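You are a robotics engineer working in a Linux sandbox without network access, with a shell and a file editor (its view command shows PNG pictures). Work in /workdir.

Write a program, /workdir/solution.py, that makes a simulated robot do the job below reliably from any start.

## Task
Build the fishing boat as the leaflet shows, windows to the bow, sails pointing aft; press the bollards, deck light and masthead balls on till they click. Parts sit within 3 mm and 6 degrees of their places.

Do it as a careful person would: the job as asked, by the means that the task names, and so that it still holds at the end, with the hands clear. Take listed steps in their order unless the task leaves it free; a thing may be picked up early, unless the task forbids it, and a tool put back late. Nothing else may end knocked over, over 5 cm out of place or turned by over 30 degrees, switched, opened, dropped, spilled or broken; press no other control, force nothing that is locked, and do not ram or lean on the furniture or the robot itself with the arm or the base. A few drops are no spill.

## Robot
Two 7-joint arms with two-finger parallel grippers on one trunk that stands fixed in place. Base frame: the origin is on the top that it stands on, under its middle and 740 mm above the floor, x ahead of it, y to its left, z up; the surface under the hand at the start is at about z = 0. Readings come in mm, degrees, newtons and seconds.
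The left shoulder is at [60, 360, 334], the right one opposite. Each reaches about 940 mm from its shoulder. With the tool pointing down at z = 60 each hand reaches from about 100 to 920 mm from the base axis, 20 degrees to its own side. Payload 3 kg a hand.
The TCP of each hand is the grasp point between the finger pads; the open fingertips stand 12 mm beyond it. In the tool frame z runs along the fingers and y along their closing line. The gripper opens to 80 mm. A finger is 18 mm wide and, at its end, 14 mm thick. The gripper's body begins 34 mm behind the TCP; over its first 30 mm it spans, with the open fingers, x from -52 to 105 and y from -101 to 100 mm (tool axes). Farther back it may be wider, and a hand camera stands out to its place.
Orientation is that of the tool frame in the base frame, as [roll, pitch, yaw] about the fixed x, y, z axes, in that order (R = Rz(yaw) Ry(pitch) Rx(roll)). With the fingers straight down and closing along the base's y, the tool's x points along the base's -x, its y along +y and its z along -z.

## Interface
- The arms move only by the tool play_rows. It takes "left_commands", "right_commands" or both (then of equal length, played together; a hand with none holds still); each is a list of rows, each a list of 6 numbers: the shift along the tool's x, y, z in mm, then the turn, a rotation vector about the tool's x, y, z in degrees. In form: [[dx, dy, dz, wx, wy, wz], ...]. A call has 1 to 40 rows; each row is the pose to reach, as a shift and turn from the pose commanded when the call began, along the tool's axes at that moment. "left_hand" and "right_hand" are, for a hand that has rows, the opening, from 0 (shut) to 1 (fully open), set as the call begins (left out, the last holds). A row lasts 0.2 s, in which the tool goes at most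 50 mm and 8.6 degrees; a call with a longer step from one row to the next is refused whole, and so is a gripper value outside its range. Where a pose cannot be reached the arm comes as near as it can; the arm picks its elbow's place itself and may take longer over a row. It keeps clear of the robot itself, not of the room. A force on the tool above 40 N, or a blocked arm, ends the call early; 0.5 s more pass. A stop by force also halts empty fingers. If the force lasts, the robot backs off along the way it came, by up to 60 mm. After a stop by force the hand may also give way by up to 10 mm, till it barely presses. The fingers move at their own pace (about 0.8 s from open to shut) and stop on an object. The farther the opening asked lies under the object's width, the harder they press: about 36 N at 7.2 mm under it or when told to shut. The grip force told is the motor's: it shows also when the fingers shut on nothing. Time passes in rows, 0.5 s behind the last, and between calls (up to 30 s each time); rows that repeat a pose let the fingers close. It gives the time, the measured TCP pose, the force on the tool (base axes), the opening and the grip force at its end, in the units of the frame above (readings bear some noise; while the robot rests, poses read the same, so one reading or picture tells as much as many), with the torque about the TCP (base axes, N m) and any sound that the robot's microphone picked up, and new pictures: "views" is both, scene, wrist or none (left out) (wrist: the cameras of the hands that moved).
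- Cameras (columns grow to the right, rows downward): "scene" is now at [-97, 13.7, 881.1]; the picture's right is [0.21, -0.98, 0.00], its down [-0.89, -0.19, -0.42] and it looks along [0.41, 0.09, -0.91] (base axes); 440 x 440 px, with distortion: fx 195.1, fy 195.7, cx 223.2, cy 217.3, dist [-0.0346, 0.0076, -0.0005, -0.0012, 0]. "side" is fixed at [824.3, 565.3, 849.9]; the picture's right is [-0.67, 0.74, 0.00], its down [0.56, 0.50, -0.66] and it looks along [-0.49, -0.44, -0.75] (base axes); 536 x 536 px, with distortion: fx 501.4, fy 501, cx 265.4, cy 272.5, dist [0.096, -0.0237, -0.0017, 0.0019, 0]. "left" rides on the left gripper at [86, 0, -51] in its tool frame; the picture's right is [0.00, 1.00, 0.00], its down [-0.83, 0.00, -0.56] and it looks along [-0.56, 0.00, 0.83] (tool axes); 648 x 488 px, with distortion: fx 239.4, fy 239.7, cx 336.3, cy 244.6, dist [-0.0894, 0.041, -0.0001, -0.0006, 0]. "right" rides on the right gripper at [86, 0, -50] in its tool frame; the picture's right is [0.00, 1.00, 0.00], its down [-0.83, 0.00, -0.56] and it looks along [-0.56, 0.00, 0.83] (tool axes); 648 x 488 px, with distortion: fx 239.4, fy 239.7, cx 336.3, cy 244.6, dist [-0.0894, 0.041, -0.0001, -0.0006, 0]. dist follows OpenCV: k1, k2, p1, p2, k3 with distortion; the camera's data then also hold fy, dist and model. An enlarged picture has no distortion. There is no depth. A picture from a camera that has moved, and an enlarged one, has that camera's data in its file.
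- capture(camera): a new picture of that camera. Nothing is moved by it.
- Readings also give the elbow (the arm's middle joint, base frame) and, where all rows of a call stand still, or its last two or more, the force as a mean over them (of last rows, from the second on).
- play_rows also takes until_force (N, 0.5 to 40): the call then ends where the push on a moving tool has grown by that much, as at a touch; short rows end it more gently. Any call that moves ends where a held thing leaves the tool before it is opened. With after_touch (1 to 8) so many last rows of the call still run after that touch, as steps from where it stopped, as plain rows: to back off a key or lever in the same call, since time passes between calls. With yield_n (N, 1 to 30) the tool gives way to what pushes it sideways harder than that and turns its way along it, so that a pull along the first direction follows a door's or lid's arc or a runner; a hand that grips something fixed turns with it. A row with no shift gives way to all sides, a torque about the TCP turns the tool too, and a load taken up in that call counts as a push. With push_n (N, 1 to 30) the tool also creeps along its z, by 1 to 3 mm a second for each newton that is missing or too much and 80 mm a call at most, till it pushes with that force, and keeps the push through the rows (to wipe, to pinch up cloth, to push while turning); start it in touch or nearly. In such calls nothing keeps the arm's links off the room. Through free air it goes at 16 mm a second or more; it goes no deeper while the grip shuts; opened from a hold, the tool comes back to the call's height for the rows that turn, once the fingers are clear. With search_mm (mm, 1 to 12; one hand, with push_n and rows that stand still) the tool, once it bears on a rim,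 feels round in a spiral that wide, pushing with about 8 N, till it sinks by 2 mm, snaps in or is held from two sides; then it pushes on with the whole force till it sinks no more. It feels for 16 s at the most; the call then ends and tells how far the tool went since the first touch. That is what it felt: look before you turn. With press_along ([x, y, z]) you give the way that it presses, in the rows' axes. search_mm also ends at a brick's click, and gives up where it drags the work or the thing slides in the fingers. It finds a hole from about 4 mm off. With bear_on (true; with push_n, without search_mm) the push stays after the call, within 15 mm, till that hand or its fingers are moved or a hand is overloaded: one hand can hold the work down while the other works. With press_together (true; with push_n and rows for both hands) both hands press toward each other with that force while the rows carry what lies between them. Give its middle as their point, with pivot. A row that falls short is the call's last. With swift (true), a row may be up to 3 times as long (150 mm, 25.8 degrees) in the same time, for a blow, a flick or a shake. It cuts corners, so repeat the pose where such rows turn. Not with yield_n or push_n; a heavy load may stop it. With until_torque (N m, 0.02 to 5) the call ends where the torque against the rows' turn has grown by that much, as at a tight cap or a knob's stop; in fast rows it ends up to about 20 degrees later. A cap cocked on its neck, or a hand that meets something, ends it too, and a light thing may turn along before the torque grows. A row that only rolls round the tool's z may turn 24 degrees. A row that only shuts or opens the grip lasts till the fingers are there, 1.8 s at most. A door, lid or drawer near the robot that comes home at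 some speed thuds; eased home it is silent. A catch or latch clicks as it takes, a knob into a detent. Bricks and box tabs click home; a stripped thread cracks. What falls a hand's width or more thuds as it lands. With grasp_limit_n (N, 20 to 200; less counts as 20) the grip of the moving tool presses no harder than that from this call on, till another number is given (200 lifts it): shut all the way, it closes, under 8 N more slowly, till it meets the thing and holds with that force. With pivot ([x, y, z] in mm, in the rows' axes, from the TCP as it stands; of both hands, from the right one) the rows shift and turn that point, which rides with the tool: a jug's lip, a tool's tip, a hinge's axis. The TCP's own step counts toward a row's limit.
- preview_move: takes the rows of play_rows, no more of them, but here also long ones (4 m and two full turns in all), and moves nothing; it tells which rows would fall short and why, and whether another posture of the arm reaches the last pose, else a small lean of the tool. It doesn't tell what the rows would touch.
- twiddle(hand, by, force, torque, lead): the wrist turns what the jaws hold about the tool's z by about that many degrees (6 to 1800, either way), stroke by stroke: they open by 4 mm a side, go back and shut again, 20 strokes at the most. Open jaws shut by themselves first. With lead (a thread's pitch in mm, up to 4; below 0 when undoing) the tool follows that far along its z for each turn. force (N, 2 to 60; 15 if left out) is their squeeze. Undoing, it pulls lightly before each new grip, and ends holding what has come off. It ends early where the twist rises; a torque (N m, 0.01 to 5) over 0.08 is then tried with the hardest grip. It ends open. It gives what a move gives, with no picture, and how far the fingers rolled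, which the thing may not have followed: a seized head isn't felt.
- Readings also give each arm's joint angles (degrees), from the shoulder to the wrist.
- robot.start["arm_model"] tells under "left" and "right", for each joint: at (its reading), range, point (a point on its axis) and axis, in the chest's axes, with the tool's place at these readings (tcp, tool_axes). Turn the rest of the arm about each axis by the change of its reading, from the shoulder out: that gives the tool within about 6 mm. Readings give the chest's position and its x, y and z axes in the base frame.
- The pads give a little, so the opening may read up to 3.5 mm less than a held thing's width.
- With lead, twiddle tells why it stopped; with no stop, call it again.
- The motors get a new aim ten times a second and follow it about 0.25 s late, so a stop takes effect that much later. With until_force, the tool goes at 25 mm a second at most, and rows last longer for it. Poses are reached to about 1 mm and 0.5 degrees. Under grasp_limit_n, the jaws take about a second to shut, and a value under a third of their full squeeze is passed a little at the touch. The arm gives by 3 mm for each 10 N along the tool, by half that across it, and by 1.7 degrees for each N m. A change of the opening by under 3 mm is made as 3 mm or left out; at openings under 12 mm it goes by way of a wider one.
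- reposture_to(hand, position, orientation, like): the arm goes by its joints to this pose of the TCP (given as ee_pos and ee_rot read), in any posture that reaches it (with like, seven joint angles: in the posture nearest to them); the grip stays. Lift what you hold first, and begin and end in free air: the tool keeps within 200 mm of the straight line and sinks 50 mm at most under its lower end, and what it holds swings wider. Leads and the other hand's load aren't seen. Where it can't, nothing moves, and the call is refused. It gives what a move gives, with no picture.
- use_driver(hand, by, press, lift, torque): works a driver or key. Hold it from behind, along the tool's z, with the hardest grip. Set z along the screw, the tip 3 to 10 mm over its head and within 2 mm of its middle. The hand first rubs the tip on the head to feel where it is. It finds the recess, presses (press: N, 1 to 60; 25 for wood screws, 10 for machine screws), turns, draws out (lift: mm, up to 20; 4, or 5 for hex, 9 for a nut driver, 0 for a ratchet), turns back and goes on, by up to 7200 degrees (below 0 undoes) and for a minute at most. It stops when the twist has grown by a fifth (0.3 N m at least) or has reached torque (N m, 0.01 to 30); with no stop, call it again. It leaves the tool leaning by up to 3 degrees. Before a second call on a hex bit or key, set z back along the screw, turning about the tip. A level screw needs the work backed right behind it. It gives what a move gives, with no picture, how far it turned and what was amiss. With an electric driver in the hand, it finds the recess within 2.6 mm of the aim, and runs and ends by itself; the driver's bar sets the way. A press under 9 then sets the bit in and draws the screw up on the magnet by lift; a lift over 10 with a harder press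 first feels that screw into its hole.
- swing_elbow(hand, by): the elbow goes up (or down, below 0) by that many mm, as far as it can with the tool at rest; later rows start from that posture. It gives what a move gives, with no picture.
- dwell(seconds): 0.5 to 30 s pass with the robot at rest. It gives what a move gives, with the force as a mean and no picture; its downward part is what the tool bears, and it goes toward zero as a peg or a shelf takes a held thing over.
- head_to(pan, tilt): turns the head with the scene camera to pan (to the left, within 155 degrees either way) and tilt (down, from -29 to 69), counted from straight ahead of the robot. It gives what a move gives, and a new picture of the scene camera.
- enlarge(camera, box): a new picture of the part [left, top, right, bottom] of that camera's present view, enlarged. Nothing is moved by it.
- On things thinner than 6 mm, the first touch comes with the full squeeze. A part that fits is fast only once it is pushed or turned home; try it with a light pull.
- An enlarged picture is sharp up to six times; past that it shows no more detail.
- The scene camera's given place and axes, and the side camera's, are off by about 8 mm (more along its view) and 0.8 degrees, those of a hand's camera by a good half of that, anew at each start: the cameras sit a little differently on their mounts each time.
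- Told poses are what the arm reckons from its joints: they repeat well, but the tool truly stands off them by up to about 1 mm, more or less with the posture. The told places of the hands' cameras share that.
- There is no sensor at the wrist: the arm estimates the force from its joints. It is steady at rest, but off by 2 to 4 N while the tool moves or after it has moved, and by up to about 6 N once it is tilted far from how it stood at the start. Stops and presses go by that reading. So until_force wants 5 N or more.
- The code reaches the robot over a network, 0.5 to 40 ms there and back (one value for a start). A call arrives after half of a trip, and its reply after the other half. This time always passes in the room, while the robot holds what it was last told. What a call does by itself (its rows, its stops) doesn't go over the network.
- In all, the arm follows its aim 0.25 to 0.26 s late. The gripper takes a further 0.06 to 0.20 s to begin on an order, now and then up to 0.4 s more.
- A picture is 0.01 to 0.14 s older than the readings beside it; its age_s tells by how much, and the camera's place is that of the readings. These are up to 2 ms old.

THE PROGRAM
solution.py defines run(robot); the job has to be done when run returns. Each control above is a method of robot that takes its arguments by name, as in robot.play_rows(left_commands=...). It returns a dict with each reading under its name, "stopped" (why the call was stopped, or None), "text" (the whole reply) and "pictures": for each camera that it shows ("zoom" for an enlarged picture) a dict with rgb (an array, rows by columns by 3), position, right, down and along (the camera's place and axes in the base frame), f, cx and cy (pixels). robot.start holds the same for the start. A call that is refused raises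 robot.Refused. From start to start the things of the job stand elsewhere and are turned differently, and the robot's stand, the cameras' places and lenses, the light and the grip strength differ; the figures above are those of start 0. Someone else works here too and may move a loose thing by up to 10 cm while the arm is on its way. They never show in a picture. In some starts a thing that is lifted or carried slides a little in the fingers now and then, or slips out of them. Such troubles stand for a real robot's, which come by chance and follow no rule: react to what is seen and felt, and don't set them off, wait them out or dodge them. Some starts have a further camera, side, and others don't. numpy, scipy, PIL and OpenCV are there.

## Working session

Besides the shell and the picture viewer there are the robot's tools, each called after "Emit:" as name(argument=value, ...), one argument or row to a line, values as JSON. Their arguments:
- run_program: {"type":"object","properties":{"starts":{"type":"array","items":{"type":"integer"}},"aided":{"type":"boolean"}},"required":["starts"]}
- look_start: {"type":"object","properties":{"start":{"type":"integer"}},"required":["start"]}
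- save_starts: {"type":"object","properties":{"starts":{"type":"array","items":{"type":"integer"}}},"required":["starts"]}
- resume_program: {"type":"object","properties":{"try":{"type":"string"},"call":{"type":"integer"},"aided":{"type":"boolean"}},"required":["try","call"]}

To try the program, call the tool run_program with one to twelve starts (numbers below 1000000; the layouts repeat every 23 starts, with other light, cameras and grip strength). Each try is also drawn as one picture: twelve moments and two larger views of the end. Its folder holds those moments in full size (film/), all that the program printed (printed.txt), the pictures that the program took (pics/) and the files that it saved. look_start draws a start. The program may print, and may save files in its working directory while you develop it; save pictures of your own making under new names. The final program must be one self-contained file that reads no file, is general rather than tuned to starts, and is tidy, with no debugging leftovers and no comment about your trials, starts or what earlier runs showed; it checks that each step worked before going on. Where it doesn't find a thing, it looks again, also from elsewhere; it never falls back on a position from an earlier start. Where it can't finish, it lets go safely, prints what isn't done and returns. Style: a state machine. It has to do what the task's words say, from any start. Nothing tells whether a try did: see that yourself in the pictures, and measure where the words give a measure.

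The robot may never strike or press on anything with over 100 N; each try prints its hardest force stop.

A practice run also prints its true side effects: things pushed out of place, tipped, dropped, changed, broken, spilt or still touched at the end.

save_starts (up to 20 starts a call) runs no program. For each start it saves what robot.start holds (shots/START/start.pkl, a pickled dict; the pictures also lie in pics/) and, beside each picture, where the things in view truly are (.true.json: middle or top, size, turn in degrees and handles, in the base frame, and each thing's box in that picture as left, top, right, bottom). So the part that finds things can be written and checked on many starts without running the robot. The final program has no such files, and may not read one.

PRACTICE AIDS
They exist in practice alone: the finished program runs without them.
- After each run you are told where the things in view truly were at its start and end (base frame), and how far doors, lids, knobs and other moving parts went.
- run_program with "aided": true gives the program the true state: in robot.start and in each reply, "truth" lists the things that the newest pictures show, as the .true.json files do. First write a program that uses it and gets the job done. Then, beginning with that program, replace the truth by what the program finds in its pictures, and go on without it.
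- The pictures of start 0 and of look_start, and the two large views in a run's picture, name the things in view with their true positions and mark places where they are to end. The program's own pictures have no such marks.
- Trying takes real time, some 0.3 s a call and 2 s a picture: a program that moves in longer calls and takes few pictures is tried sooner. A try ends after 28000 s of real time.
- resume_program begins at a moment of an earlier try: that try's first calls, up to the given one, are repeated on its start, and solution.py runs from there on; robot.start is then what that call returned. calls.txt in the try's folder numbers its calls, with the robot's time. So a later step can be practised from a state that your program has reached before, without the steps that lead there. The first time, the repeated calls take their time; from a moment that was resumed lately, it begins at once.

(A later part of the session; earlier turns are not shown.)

View /workdir/v/a.png

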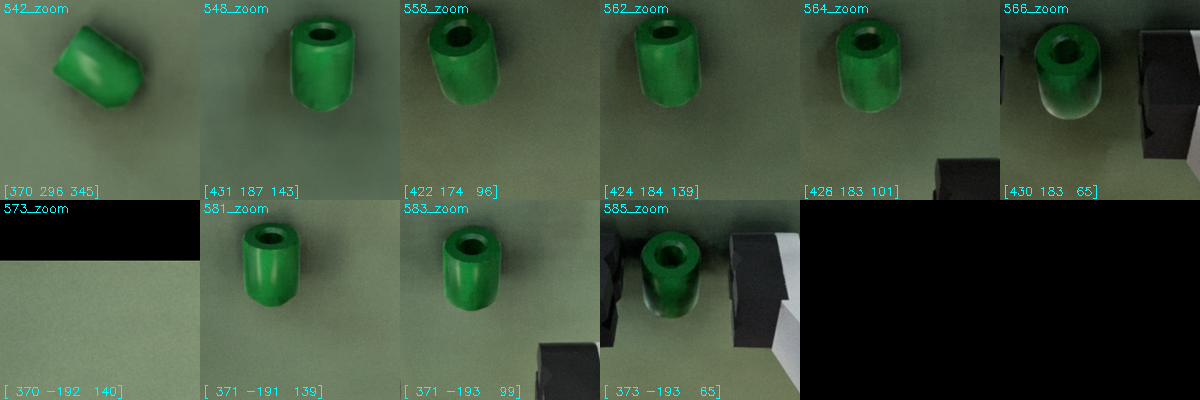

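```bash
cd /workdir && grep -n "def lamp" -A5 src/d_kit.py; grep -n "^BALL\|^BOLLARD\|^DOME_WAYS" -A3 src/d_kit.py | head -20; grep -n "usual_rests" -B1 -A4 src/d_kit.py src/b_shapes.py | head -30; bash dev/seg.sh 52_316 646 687 "transfer: [Alr]|measure_grip|triang|measure_seat|rows" | cut -c1-150 | tail -42; cat dev/n18.py | head -20
```

```text
123:def lamp(colour):
124-    return Kind(Shape([lathe([(6.45, 0), (6.45, 12.9), (3.75, 16.8), (3.2, 17)])], [circle(3.6, 0)], step=0.6),
125-                (colour,), widths=(13,), holds=(10.5,), grippable=(0, 12), ways=DOME_WAYS)
126-
127-
128-def sail(colour, height, foot, head, holds):
152:BOLLARD = Kind(Shape([lathe([(6.35, 0), (6, 11)]), lathe([(5.65, 2), (7.55, 15.5), (5.9, 17), (1.2, 18.2)])],
153-                     [circle(3.95, 0)], step=0.6),
154-               ("black",), widths=(15,), holds=(11, 13), grippable=(0, 16), clicks=True, ways=DOME_WAYS)
155-DECKHOUSE = Kind(Shape([block(89.6, 53.6, 0, 26)], [rectangle(9, 9, 26, x) for x in (23.5, -23.5)]), ("white",),
--
177:BALL = Kind(Shape([lathe([(7.4, 0), (7.4, 10.4), (5.6, 14.2), (2.9, 15.9), (1, 16.6)])], [circle(3.95, 0)], step=0.6),
178-            ("blue",), widths=(15,), holds=(10,), grippable=(0, 12), clicks=True, ways=DOME_WAYS)
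179-
180-
src/d_kit.py-117-    @property
src/d_kit.py:118:    def usual_rests(self):
src/d_kit.py-119-        """Those that it is found in unless it has tumbled."""
src/d_kit.py-120-        return self.rests[:1 + self.ways.index(STANDS)] if STANDS in self.ways else self.rests
src/d_kit.py-121-
src/d_kit.py-122-
[646] transfer: left cost 24.7 (pick 20.1 place 4.6) w16/52 grip [ 2.6 -1.7 68.5] tilt 51 slant 24/51 q [ -5. -14. -8. 170. -28. 45. -151.] -> [ 76. -
[646] transfer: left cost 2.7 (pick 2.2 place 0.5) w15/27 grip [ 0 0 14.] tilt 0 slant 0/0 q [ 13. 27. 33. 128. -28. 32. -67.] -> [ 63. -15. 2. 148. 1
[646] transfer: right cost 3.4 (pick 2.2 place 0.6) w15/27 grip [0 0 14.] tilt 0 slant 0/0 q [ 52. 33. 9. 111. -8. 37. -98.] -> [ 57. 14. 17. 113. -5.
[646] transfer: left cost 24.7 (pick 20.1 place 4.6) w16/52 grip [ 2.6 -1.7 68.5] tilt 51 slant 24/51 q [ -5. -14. -8. 170. -28. 45. -151.] -> [ 76. -
[648] l rows1 [0. 0 0. 0 0. 0.] left_hand=0.66 -> [305.2, 445.2, 123.2] F [-0.1, -1.8, -0.1] w 52.8 0.1
[651] l rows4 [10.5 13.7 37.2 1.1 -0.7 -0.9] uf=10 -> [305.6, 444.3, 82.3] F [0.6, -0.6, 1.0] w 52.8 0.1
[652] triangulate: 2 (243.68 438.55 19.25 | yaw -87.1 lean 68.2) [-41.87, 12.81, 76.42]
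[653] l rows7 [ 9.6 12.2 31.2 -0.4 0.1 -0.3] uf=10 -> [306.5, 445.2, 47.8] F [0.3, -0.7, 1.2] w 52.8 0.1
[654] triangulate: 3 (243.80 438.57 19.34 | yaw -87.1 lean 68.2) [-52.02, 0.37, 45.56]
[655] l rows1 [0. 0 0. 0 0. 0.] left_hand=0 -> [307.0, 444.9, 51.7] F [-1.8, 0.7, 13.9] w 15.0 44.1
[656] l rows6 [-17.7 -24.7 -64.8 0 0. 0 ] -> [305.3, 444.9, 118.8] F [0.6, -1.4, -1.8] w 14.7 44.1
[661] measure_grip: [0.2, 0, 0, 0, 0, -0.4] share 0.37 0.37 part (226.23 217.99 224.67 | yaw -86.8 lean 0.3)
[662] l rows3 [-15.6 0 -19.5 0 0. 0 ] uf=10 -> [211.3, 190.4, 295.5] F [1.0, 1.9, 0] w 14.7 44.4
[664] measure_seat: (226.08 214.87 97.22 | yaw -86.6 lean 0.1) hull (234.14 79.65 0.13 | yaw -86.6 lean 0)
[665] l rows4 [-1.5 1.2 28.7 0 0.1 -0.4] uf=14 -> [223.2, 208.6, 277.1] F [-0.1, 0.9, 0.5] w 14.7 43.9
[666] measure_grip: [0, 0, 0, 0, 0.2, 0.1] share 0.34 0.37 part (226.64 215.01 206.06 | yaw -86.7 lean 0.5)
[667] l rows6 [-6.5 0 5.2 0 0. 0 ] uf=7 -> [223.1, 208.5, 268.5] F [0.6, 2.0, -0.1] w 14.7 43.7
[668] l rows40 [-78.1 -0.3 62.1 0 0. 0 ] uf=7 -> [222.7, 206.8, 208.0] F [-1.5, -0.8, 1.7] w 14.7 44.3 stopped in row 27 (left hand): the force on the
[669] l rows1 [-1.3 -0.1 0.6 0 0. 0 ] -> [222.4, 206.8, 206.7] F [-1.7, -1.0, 2.2] w 14.7 44.1
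[670] l rows1 [-1.3 -0.1 0.6 0 0. 0 ] -> [221.8, 206.6, 205.7] F [-1.3, -1.2, 3.1] w 14.7 43.9
[671] l rows1 [-1.3 0 0.6 0 0. 0 ] -> [222.2, 206.2, 204.4] F [-1.8, -1.5, 3.5] w 14.7 44.0
[672] l rows1 [-1.4 0 0.5 0 0. 0 ] -> [221.4, 206.0, 202.3] F [-2.4, -1.8, 3.1] w 14.7 44.2
[673] l rows1 [0. 0 0. 0 0. 0.] -> [221.4, 206.1, 202.2] F [-2.5, -1.8, 2.6] w 14.7 44.2
[674] measure_grip: [0.8, 0, 1.5, 0.1, -1.2, 0.1] share 0.41 0.44 part (223.81 210.11 132.64 | yaw -86.6 lean 0.8)
[675] l rows14 [-27.2 -0.1 21.7 0 0. 0 ] uf=7 -> [220.7, 204.0, 195.3] F [-0.9, -0.5, -0.8] w 14.7 44.0 stopped in row 5 (left hand): the force on the
[676] l rows1 [-1.2 0 0.7 0 0. 0 ] -> [220.4, 203.5, 194.5] F [-0.2, 0.2, 0.3] w 14.7 44.1
[677] l rows1 [-1.2 0 0.8 0 0. 0 ] -> [220.5, 203.6, 192.7] F [-0.3, -0.2, -0.9] w 14.7 43.5
[678] l rows1 [-1.2 0.1 0.7 0 0. 0 ] -> [219.9, 203.6, 191.7] F [-0.1, -0.6, 0.8] w 14.7 43.8
[679] l rows1 [-1.2 0.1 0.7 0 0. 0 ] -> [220.1, 203.1, 190] F [-0.4, -0.1, 0.7] w 14.7 43.6
[680] l rows1 [ 0.2 0 -0.1 0 0. 0 ] -> [220.2, 203.0, 190] F [-0.4, 0, 0.2] w 14.7 43.4
[681] measure_grip: [0, 0, 0, 0, 0, 0.1] share 0.33 0.34 part (222.56 207.50 120.53 | yaw -86.5 lean 0.8)
[682] l rows10 [-17.8 0 14.1 0 0. 0 ] uf=7 -> [220.6, 202.5, 168.5] F [-3.2, -2.1, 2.7] w 14.7 44.3
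[683] l rows1 [-1.5 -0.2 0.4 0 0. 0 ] -> [220.3, 202.9, 167.0] F [-2.5, -1.6, 2.3] w 14.7 43.9
[684] l rows1 [0. 0 0. 0 0. 0.] -> [220.3, 202.9, 166.9] F [-2.4, -1.6, 2.2] w 14.7 43.8
[685] measure_grip: [4.0, 0, -0.5, 0, -6.5, -0.4] share 0.40 0.43 part (216.76 196.78 97.30 | yaw -86.7 lean 7.2)
[686] l rows1 [0. 0 0. 0 0. 0.] left_hand=0.29 -> [220.3, 203.9, 165.9] F [-0.2, 0.8, 0.5] w 22.7 0.1
[687] l rows11 [101.4 0.4 -80.3 0 0. 0 ] -> [220.4, 203.8, 295.1] F [0.1, 1.7, -1.1] w 22.7 0
# n18.py RUN:call... : raw looks
exec(open('/workdir/dev/ev.py').read())
ims=[]
for a in A:
    run,c=a.split(':'); e=at(run,int(c)); b,h,v=stage(e)
    im=cv2.cvtColor(np.clip(v.rgb,0,255).astype(np.uint8),cv2.COLOR_RGB2BGR)
    im=cv2.resize(im,(440,330)); cv2.putText(im,f'{a} {e["caller"][-2]}',(3,14),0,.5,(255,255,0),1); ims.append(im)
sheet(ims,min(3,len(ims)))
```

```bash
cd /workdir && cat dev/u17.py | head -30; grep -n "enlarge\|capture" runs/052_start316/calls.txt | awk '$1+0>645 && $1+0<696{printf "%s:%s ",$1,$4}'
```

```text
# held part: overlay before and after measure_grip
exec(open('/workdir/dev/ev.py').read())
ims=[]
for spec in A:
    run,call=spec.split(':'); call=int(call)
    b,h,v=stage(at(run,call)); W=b.world; part=h.load; v.screens=W.screens([part,*W.clutter])
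    before=v.tool@inverse(h.grip); b.scout.close_view=lambda *a:v; h.stand(v.tool); b.scout.measure_grip(h); after=v.tool@inverse(h.grip)
    ims+=[crop(v,part.shape,[p],330,f'{spec} {np.round((inverse(v.tool)@p)[:3,3],1)}',.9) for p in (before,after)]
sheet(ims,4)
646:646:enlarge 649:649:capture 650:650:enlarge 652:652:enlarge 654:654:enlarge 661:661:enlarge 663:663:capture 664:664:enlarge 666:666:enlarge 674:674:enlarge 681:681:enlarge 685:685:enlarge 688:688:enlarge 694:694:capture 695:695:enlarge 
```

```bash
cd /workdir && python3 dev/u17.py 52_316:661 52_316:666 52_316:674 52_316:685 >/dev/null; cp v/a.png v/b.png; python3 dev/n18.py 52_316:650 52_316:654 52_316:688; python3 -c "
import cv2,numpy as np;a,b=cv2.imread('v/a.png'),cv2.imread('v/b.png');cv2.imwrite('v/a.png',np.vstack([cv2.resize(a,(b.shape[1],a.shape[0])),b]))"
```

```text
(no output)
```

View /workdir/v/a.png

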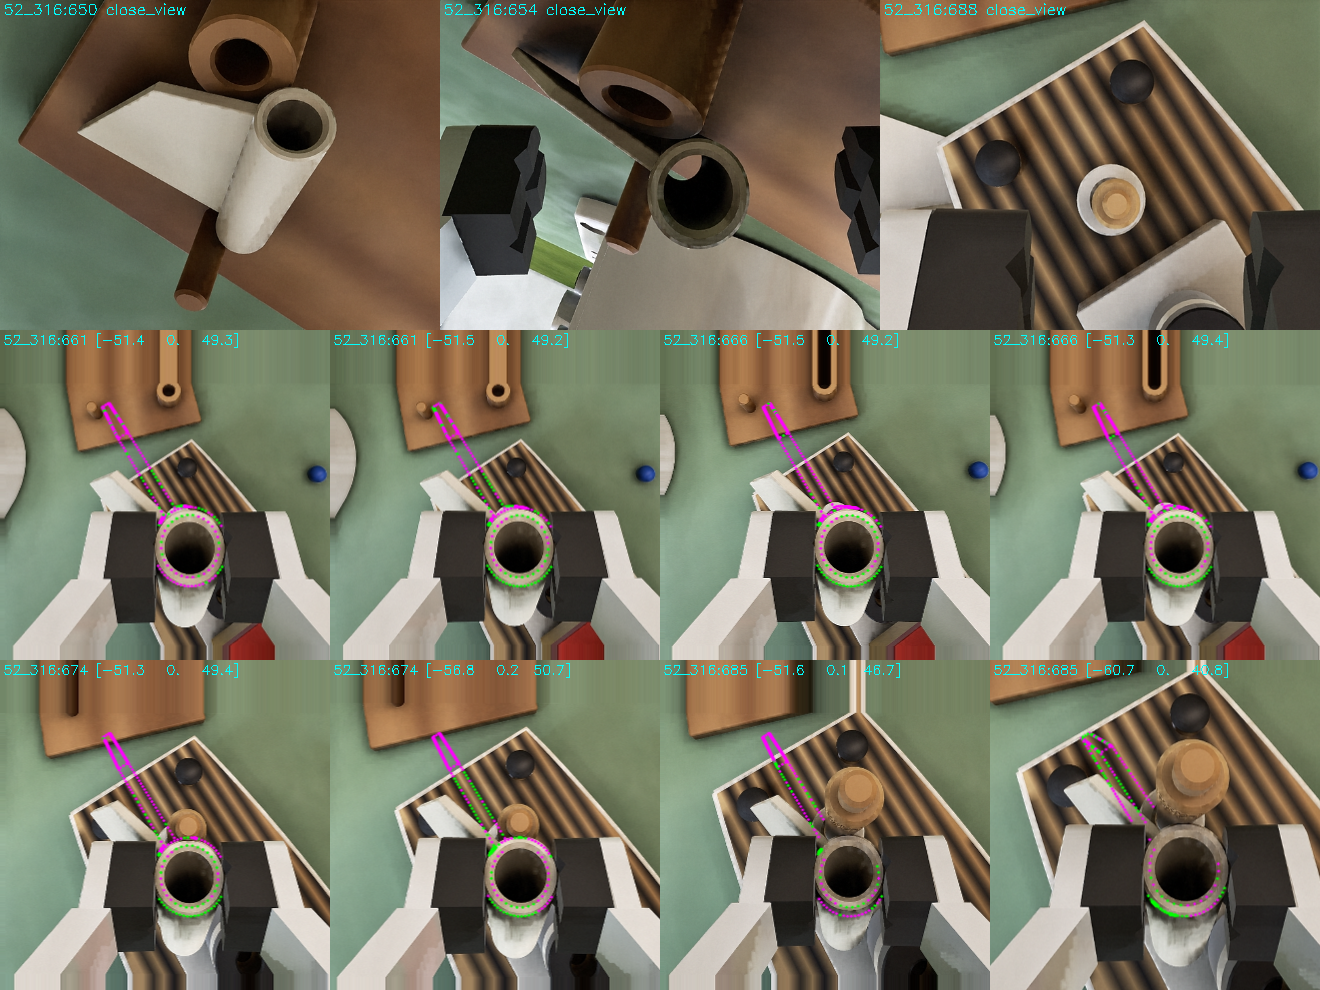

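```bash
cd /workdir && sed -n '/^def search/,/^def /p' src/c_vision.py | head -40; sed -n 1,200p dev/ev.py | cut -c1-220 | head -70; cat > dev/v3.py <<'E'
exec(open('/workdir/dev/ev.py').read())
import time
ims=[]
for spec in A:
    run,call=spec.split(':'); b,h,v=stage(at(run,int(call))); W=b.world; part=h.load; v.screens=W.screens([part,*W.clutter]); shape=part.shape
    before=v.tool@inverse(h.grip); pads=v.tool@PAD_MIDDLE; level=unit(np.cross(pads[:3,1],UP)); pads[:3,:3]=np.c_[level,pads[:3,1],np.cross(level,pads[:3,1])]
    t=time.time()
    poses=[pads@frame(rotation=spin([0,s,0]))@inverse(pads)@before@frame(yaw=w) for s in span(48,2) for w in span(20*part.kind.swivels,4)]
    pose=search(v,shape,poses,grid(span(5,1),[0],span(5,1))@pads[:3,:3].T)
    x,share=fit([(v,shape)],lambda y:[inverse(v.pose)@pads@nudge(y)@inverse(pads)@pose],(0.4,0.5,0.4,0.5,1,2),(6,4,3,2)); pose=pads@nudge(x)@inverse(pads)@pose
    _print(spec,six_of(inverse(pads)@pose@inverse(before)@pads).round(1),'share %.2f'%share,'cover %.2f %.2f'%(coverage([v],part.kind,before),coverage([v],part.kind,pose)),'%.1fs'%(time.time()-t))
    ims+=[crop(v,shape,[pose],330,spec,.9)]
sheet(ims,4)
E
python3 dev/v3.py 52_316:661 52_316:666 52_316:674 52_316:685
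```

```text
def search(view, shape, poses, shifts, odds=1.0):
    """The pose, out of `poses` each moved by each of `shifts`, whose edges match the picture best.

    odds: by how much to weigh the match of each pose (rows) and shift (columns).
    """
    scores, to_camera = np.zeros((len(poses), len(shifts))), inverse(view.pose)
    for k, pose in enumerate(poses):
        sight = Sight(view, shape, to_camera @ pose, 400)
        points = carry(to_camera @ pose, sight.points)[:, None]
        for some in np.array_split(np.arange(len(shifts)), 1 + len(shifts) // 600) if len(points) >= 10 else ():
            strength = view.contrast(view.pixels(points + shifts[some] @ to_camera[:3, :3].T), sight.normals, 2.0)
            scores[k, some] = (strength / (strength + 3 * FAINT_EDGE)).sum(0) / (len(points) + 10)
    best, shift = np.unravel_index(np.argmax((scores + 1e-6) * odds), scores.shape)
    return shifted(poses[best], shifts[shift]) if scores.any() else poses[len(poses) // 2]


def fit(pairs, relatives, spread, widths=(8, 5, 3, 2, 2), start=None):
# offline access to the looks of a run: looks(RUN) -> events; stage(e) -> (builder, hand, view) as at that look
import sys,io,os,collections; A=sys.argv[1:]; sys.argv=['x']; exec(open('/workdir/dev/replay.py').read().split("if __name__")[0])
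LOG=io.StringIO()
class R: n=0; t=0; f=None
REC=R
calls_of=functools.cache(calls_of)
def runs(*specs): return [f'{int(d.split("/")[-1][:3])}_{d.split("start")[-1]}' for s in specs for d in sorted(glob.glob(f'/workdir/runs/{int(s.split("_")[0]):03d}_start{(s+"_*").split("_")[1]}'))]
@functools.cache
def looks(run):
    f=open(rundir(run)+'/events.pkl','rb'); out=[]
    while True:
        try: out.append(dict(pickle.load(f),run=run))
        except EOFError: return out
def at(run,call): return next(e for e in looks(run) if e['call']==call)
@functools.cache
def builder(run):
    F=Fake(run); F.by={c[0]:c for c in F.c}; b=Builder(F); b.fake=F; return b
class One:
    Refused=Exception
    def __init__(s,r): s.r=r
    def __getattr__(s,n): return lambda **k:s.r
def stage(e):
    b=builder(e['run']); W=b.world; by=restore(W,e); b.by=by
    for h in b.hands.values():
        d=e['hands'][h.name]; h.correction,h.mount,h.green=(np.array(d[k]) for k in('correction','mount','green'))
        h.load=by.get(d['load']); h.grip=None if d['grip'] is None else np.array(d['grip']); W.postures[h.arm]=np.array(d['q']); W.openings[h.arm]=e['open'][h.name]
    b.todo=[s for s in STEPS if s.name not in e['done']]; b.scout.tumbled={s.kind for s in STEPS if s.name in e['tumbled']}
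    h=next(h for h in b.hands.values() if h.name==e['by']); r=with_pics(e['run'],e['call'],b.fake.by[e['call']][3])
    h.robot=One(r); h.pose=np.eye(4)
    v=_look(h,*(() if h.name in r['pictures'] else (np.array([0.,0,200]),50))).balance(e['green']); v.call=e['call']
    return b,h,v
def truth_at(run,call):
    c=[c for c in calls_of(run) if c[0]<=call and isinstance(c[3],dict) and c[3].get('truth')]; return c[-1][3]['truth']
def crop(v,shape,poses,S=300,label='',grow=.62):
    px=v.project(carry(poses[0],shape.corners)); c=(px.min(0)+px.max(0))/2; r=np.ptp(px,axis=0).max()*grow; sc=min(S/2/r,6)
    im=draw(v,[(shape,p) for p in poses],sc)
    im=cv2.getRectSubPix(im,(S,S),tuple((c*sc).tolist())); cv2.putText(im,label,(3,14),0,.45,(255,255,0),1); return im
def sheet(ims,cols,path='/workdir/v/a.png'):
    ims=list(ims)
    while len(ims)%cols: ims.append(0*ims[0])
    cv2.imwrite(path,np.vstack([np.hstack(ims[i:i+cols]) for i in range(0,len(ims),cols)]))
52_316:661 [  4.8  -1.3  -5.1   3.5 -20.  -19.6] share 0.46 cover 0.28 0.46 2.3s
52_316:666 [  0.9  -0.6  -0.1   2.8 -21.7 -16.5] share 0.55 cover 0.31 0.52 2.2s
52_316:674 [  2.    0.7   1.8  -1.  -19.3   8.1] share 0.60 cover 0.21 0.84 2.4s
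52_316:685 [  2.   -0.3  -3.    1.2 -10.2 -12.6] share 0.59 cover 0.23 0.42 2.5s
```

View /workdir/v/a.png

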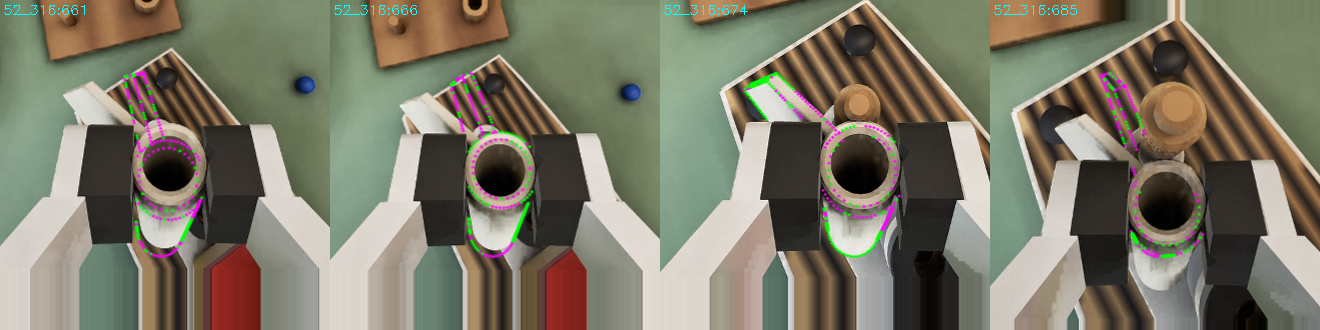

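```bash
cd /workdir && python3 build.py && cmp solution.py bak/solution_050.py && echo same && python3 dev/lint.py && wc solution.py
```

```text
same
unused top []
  3145  20198 168280 solution.py
```

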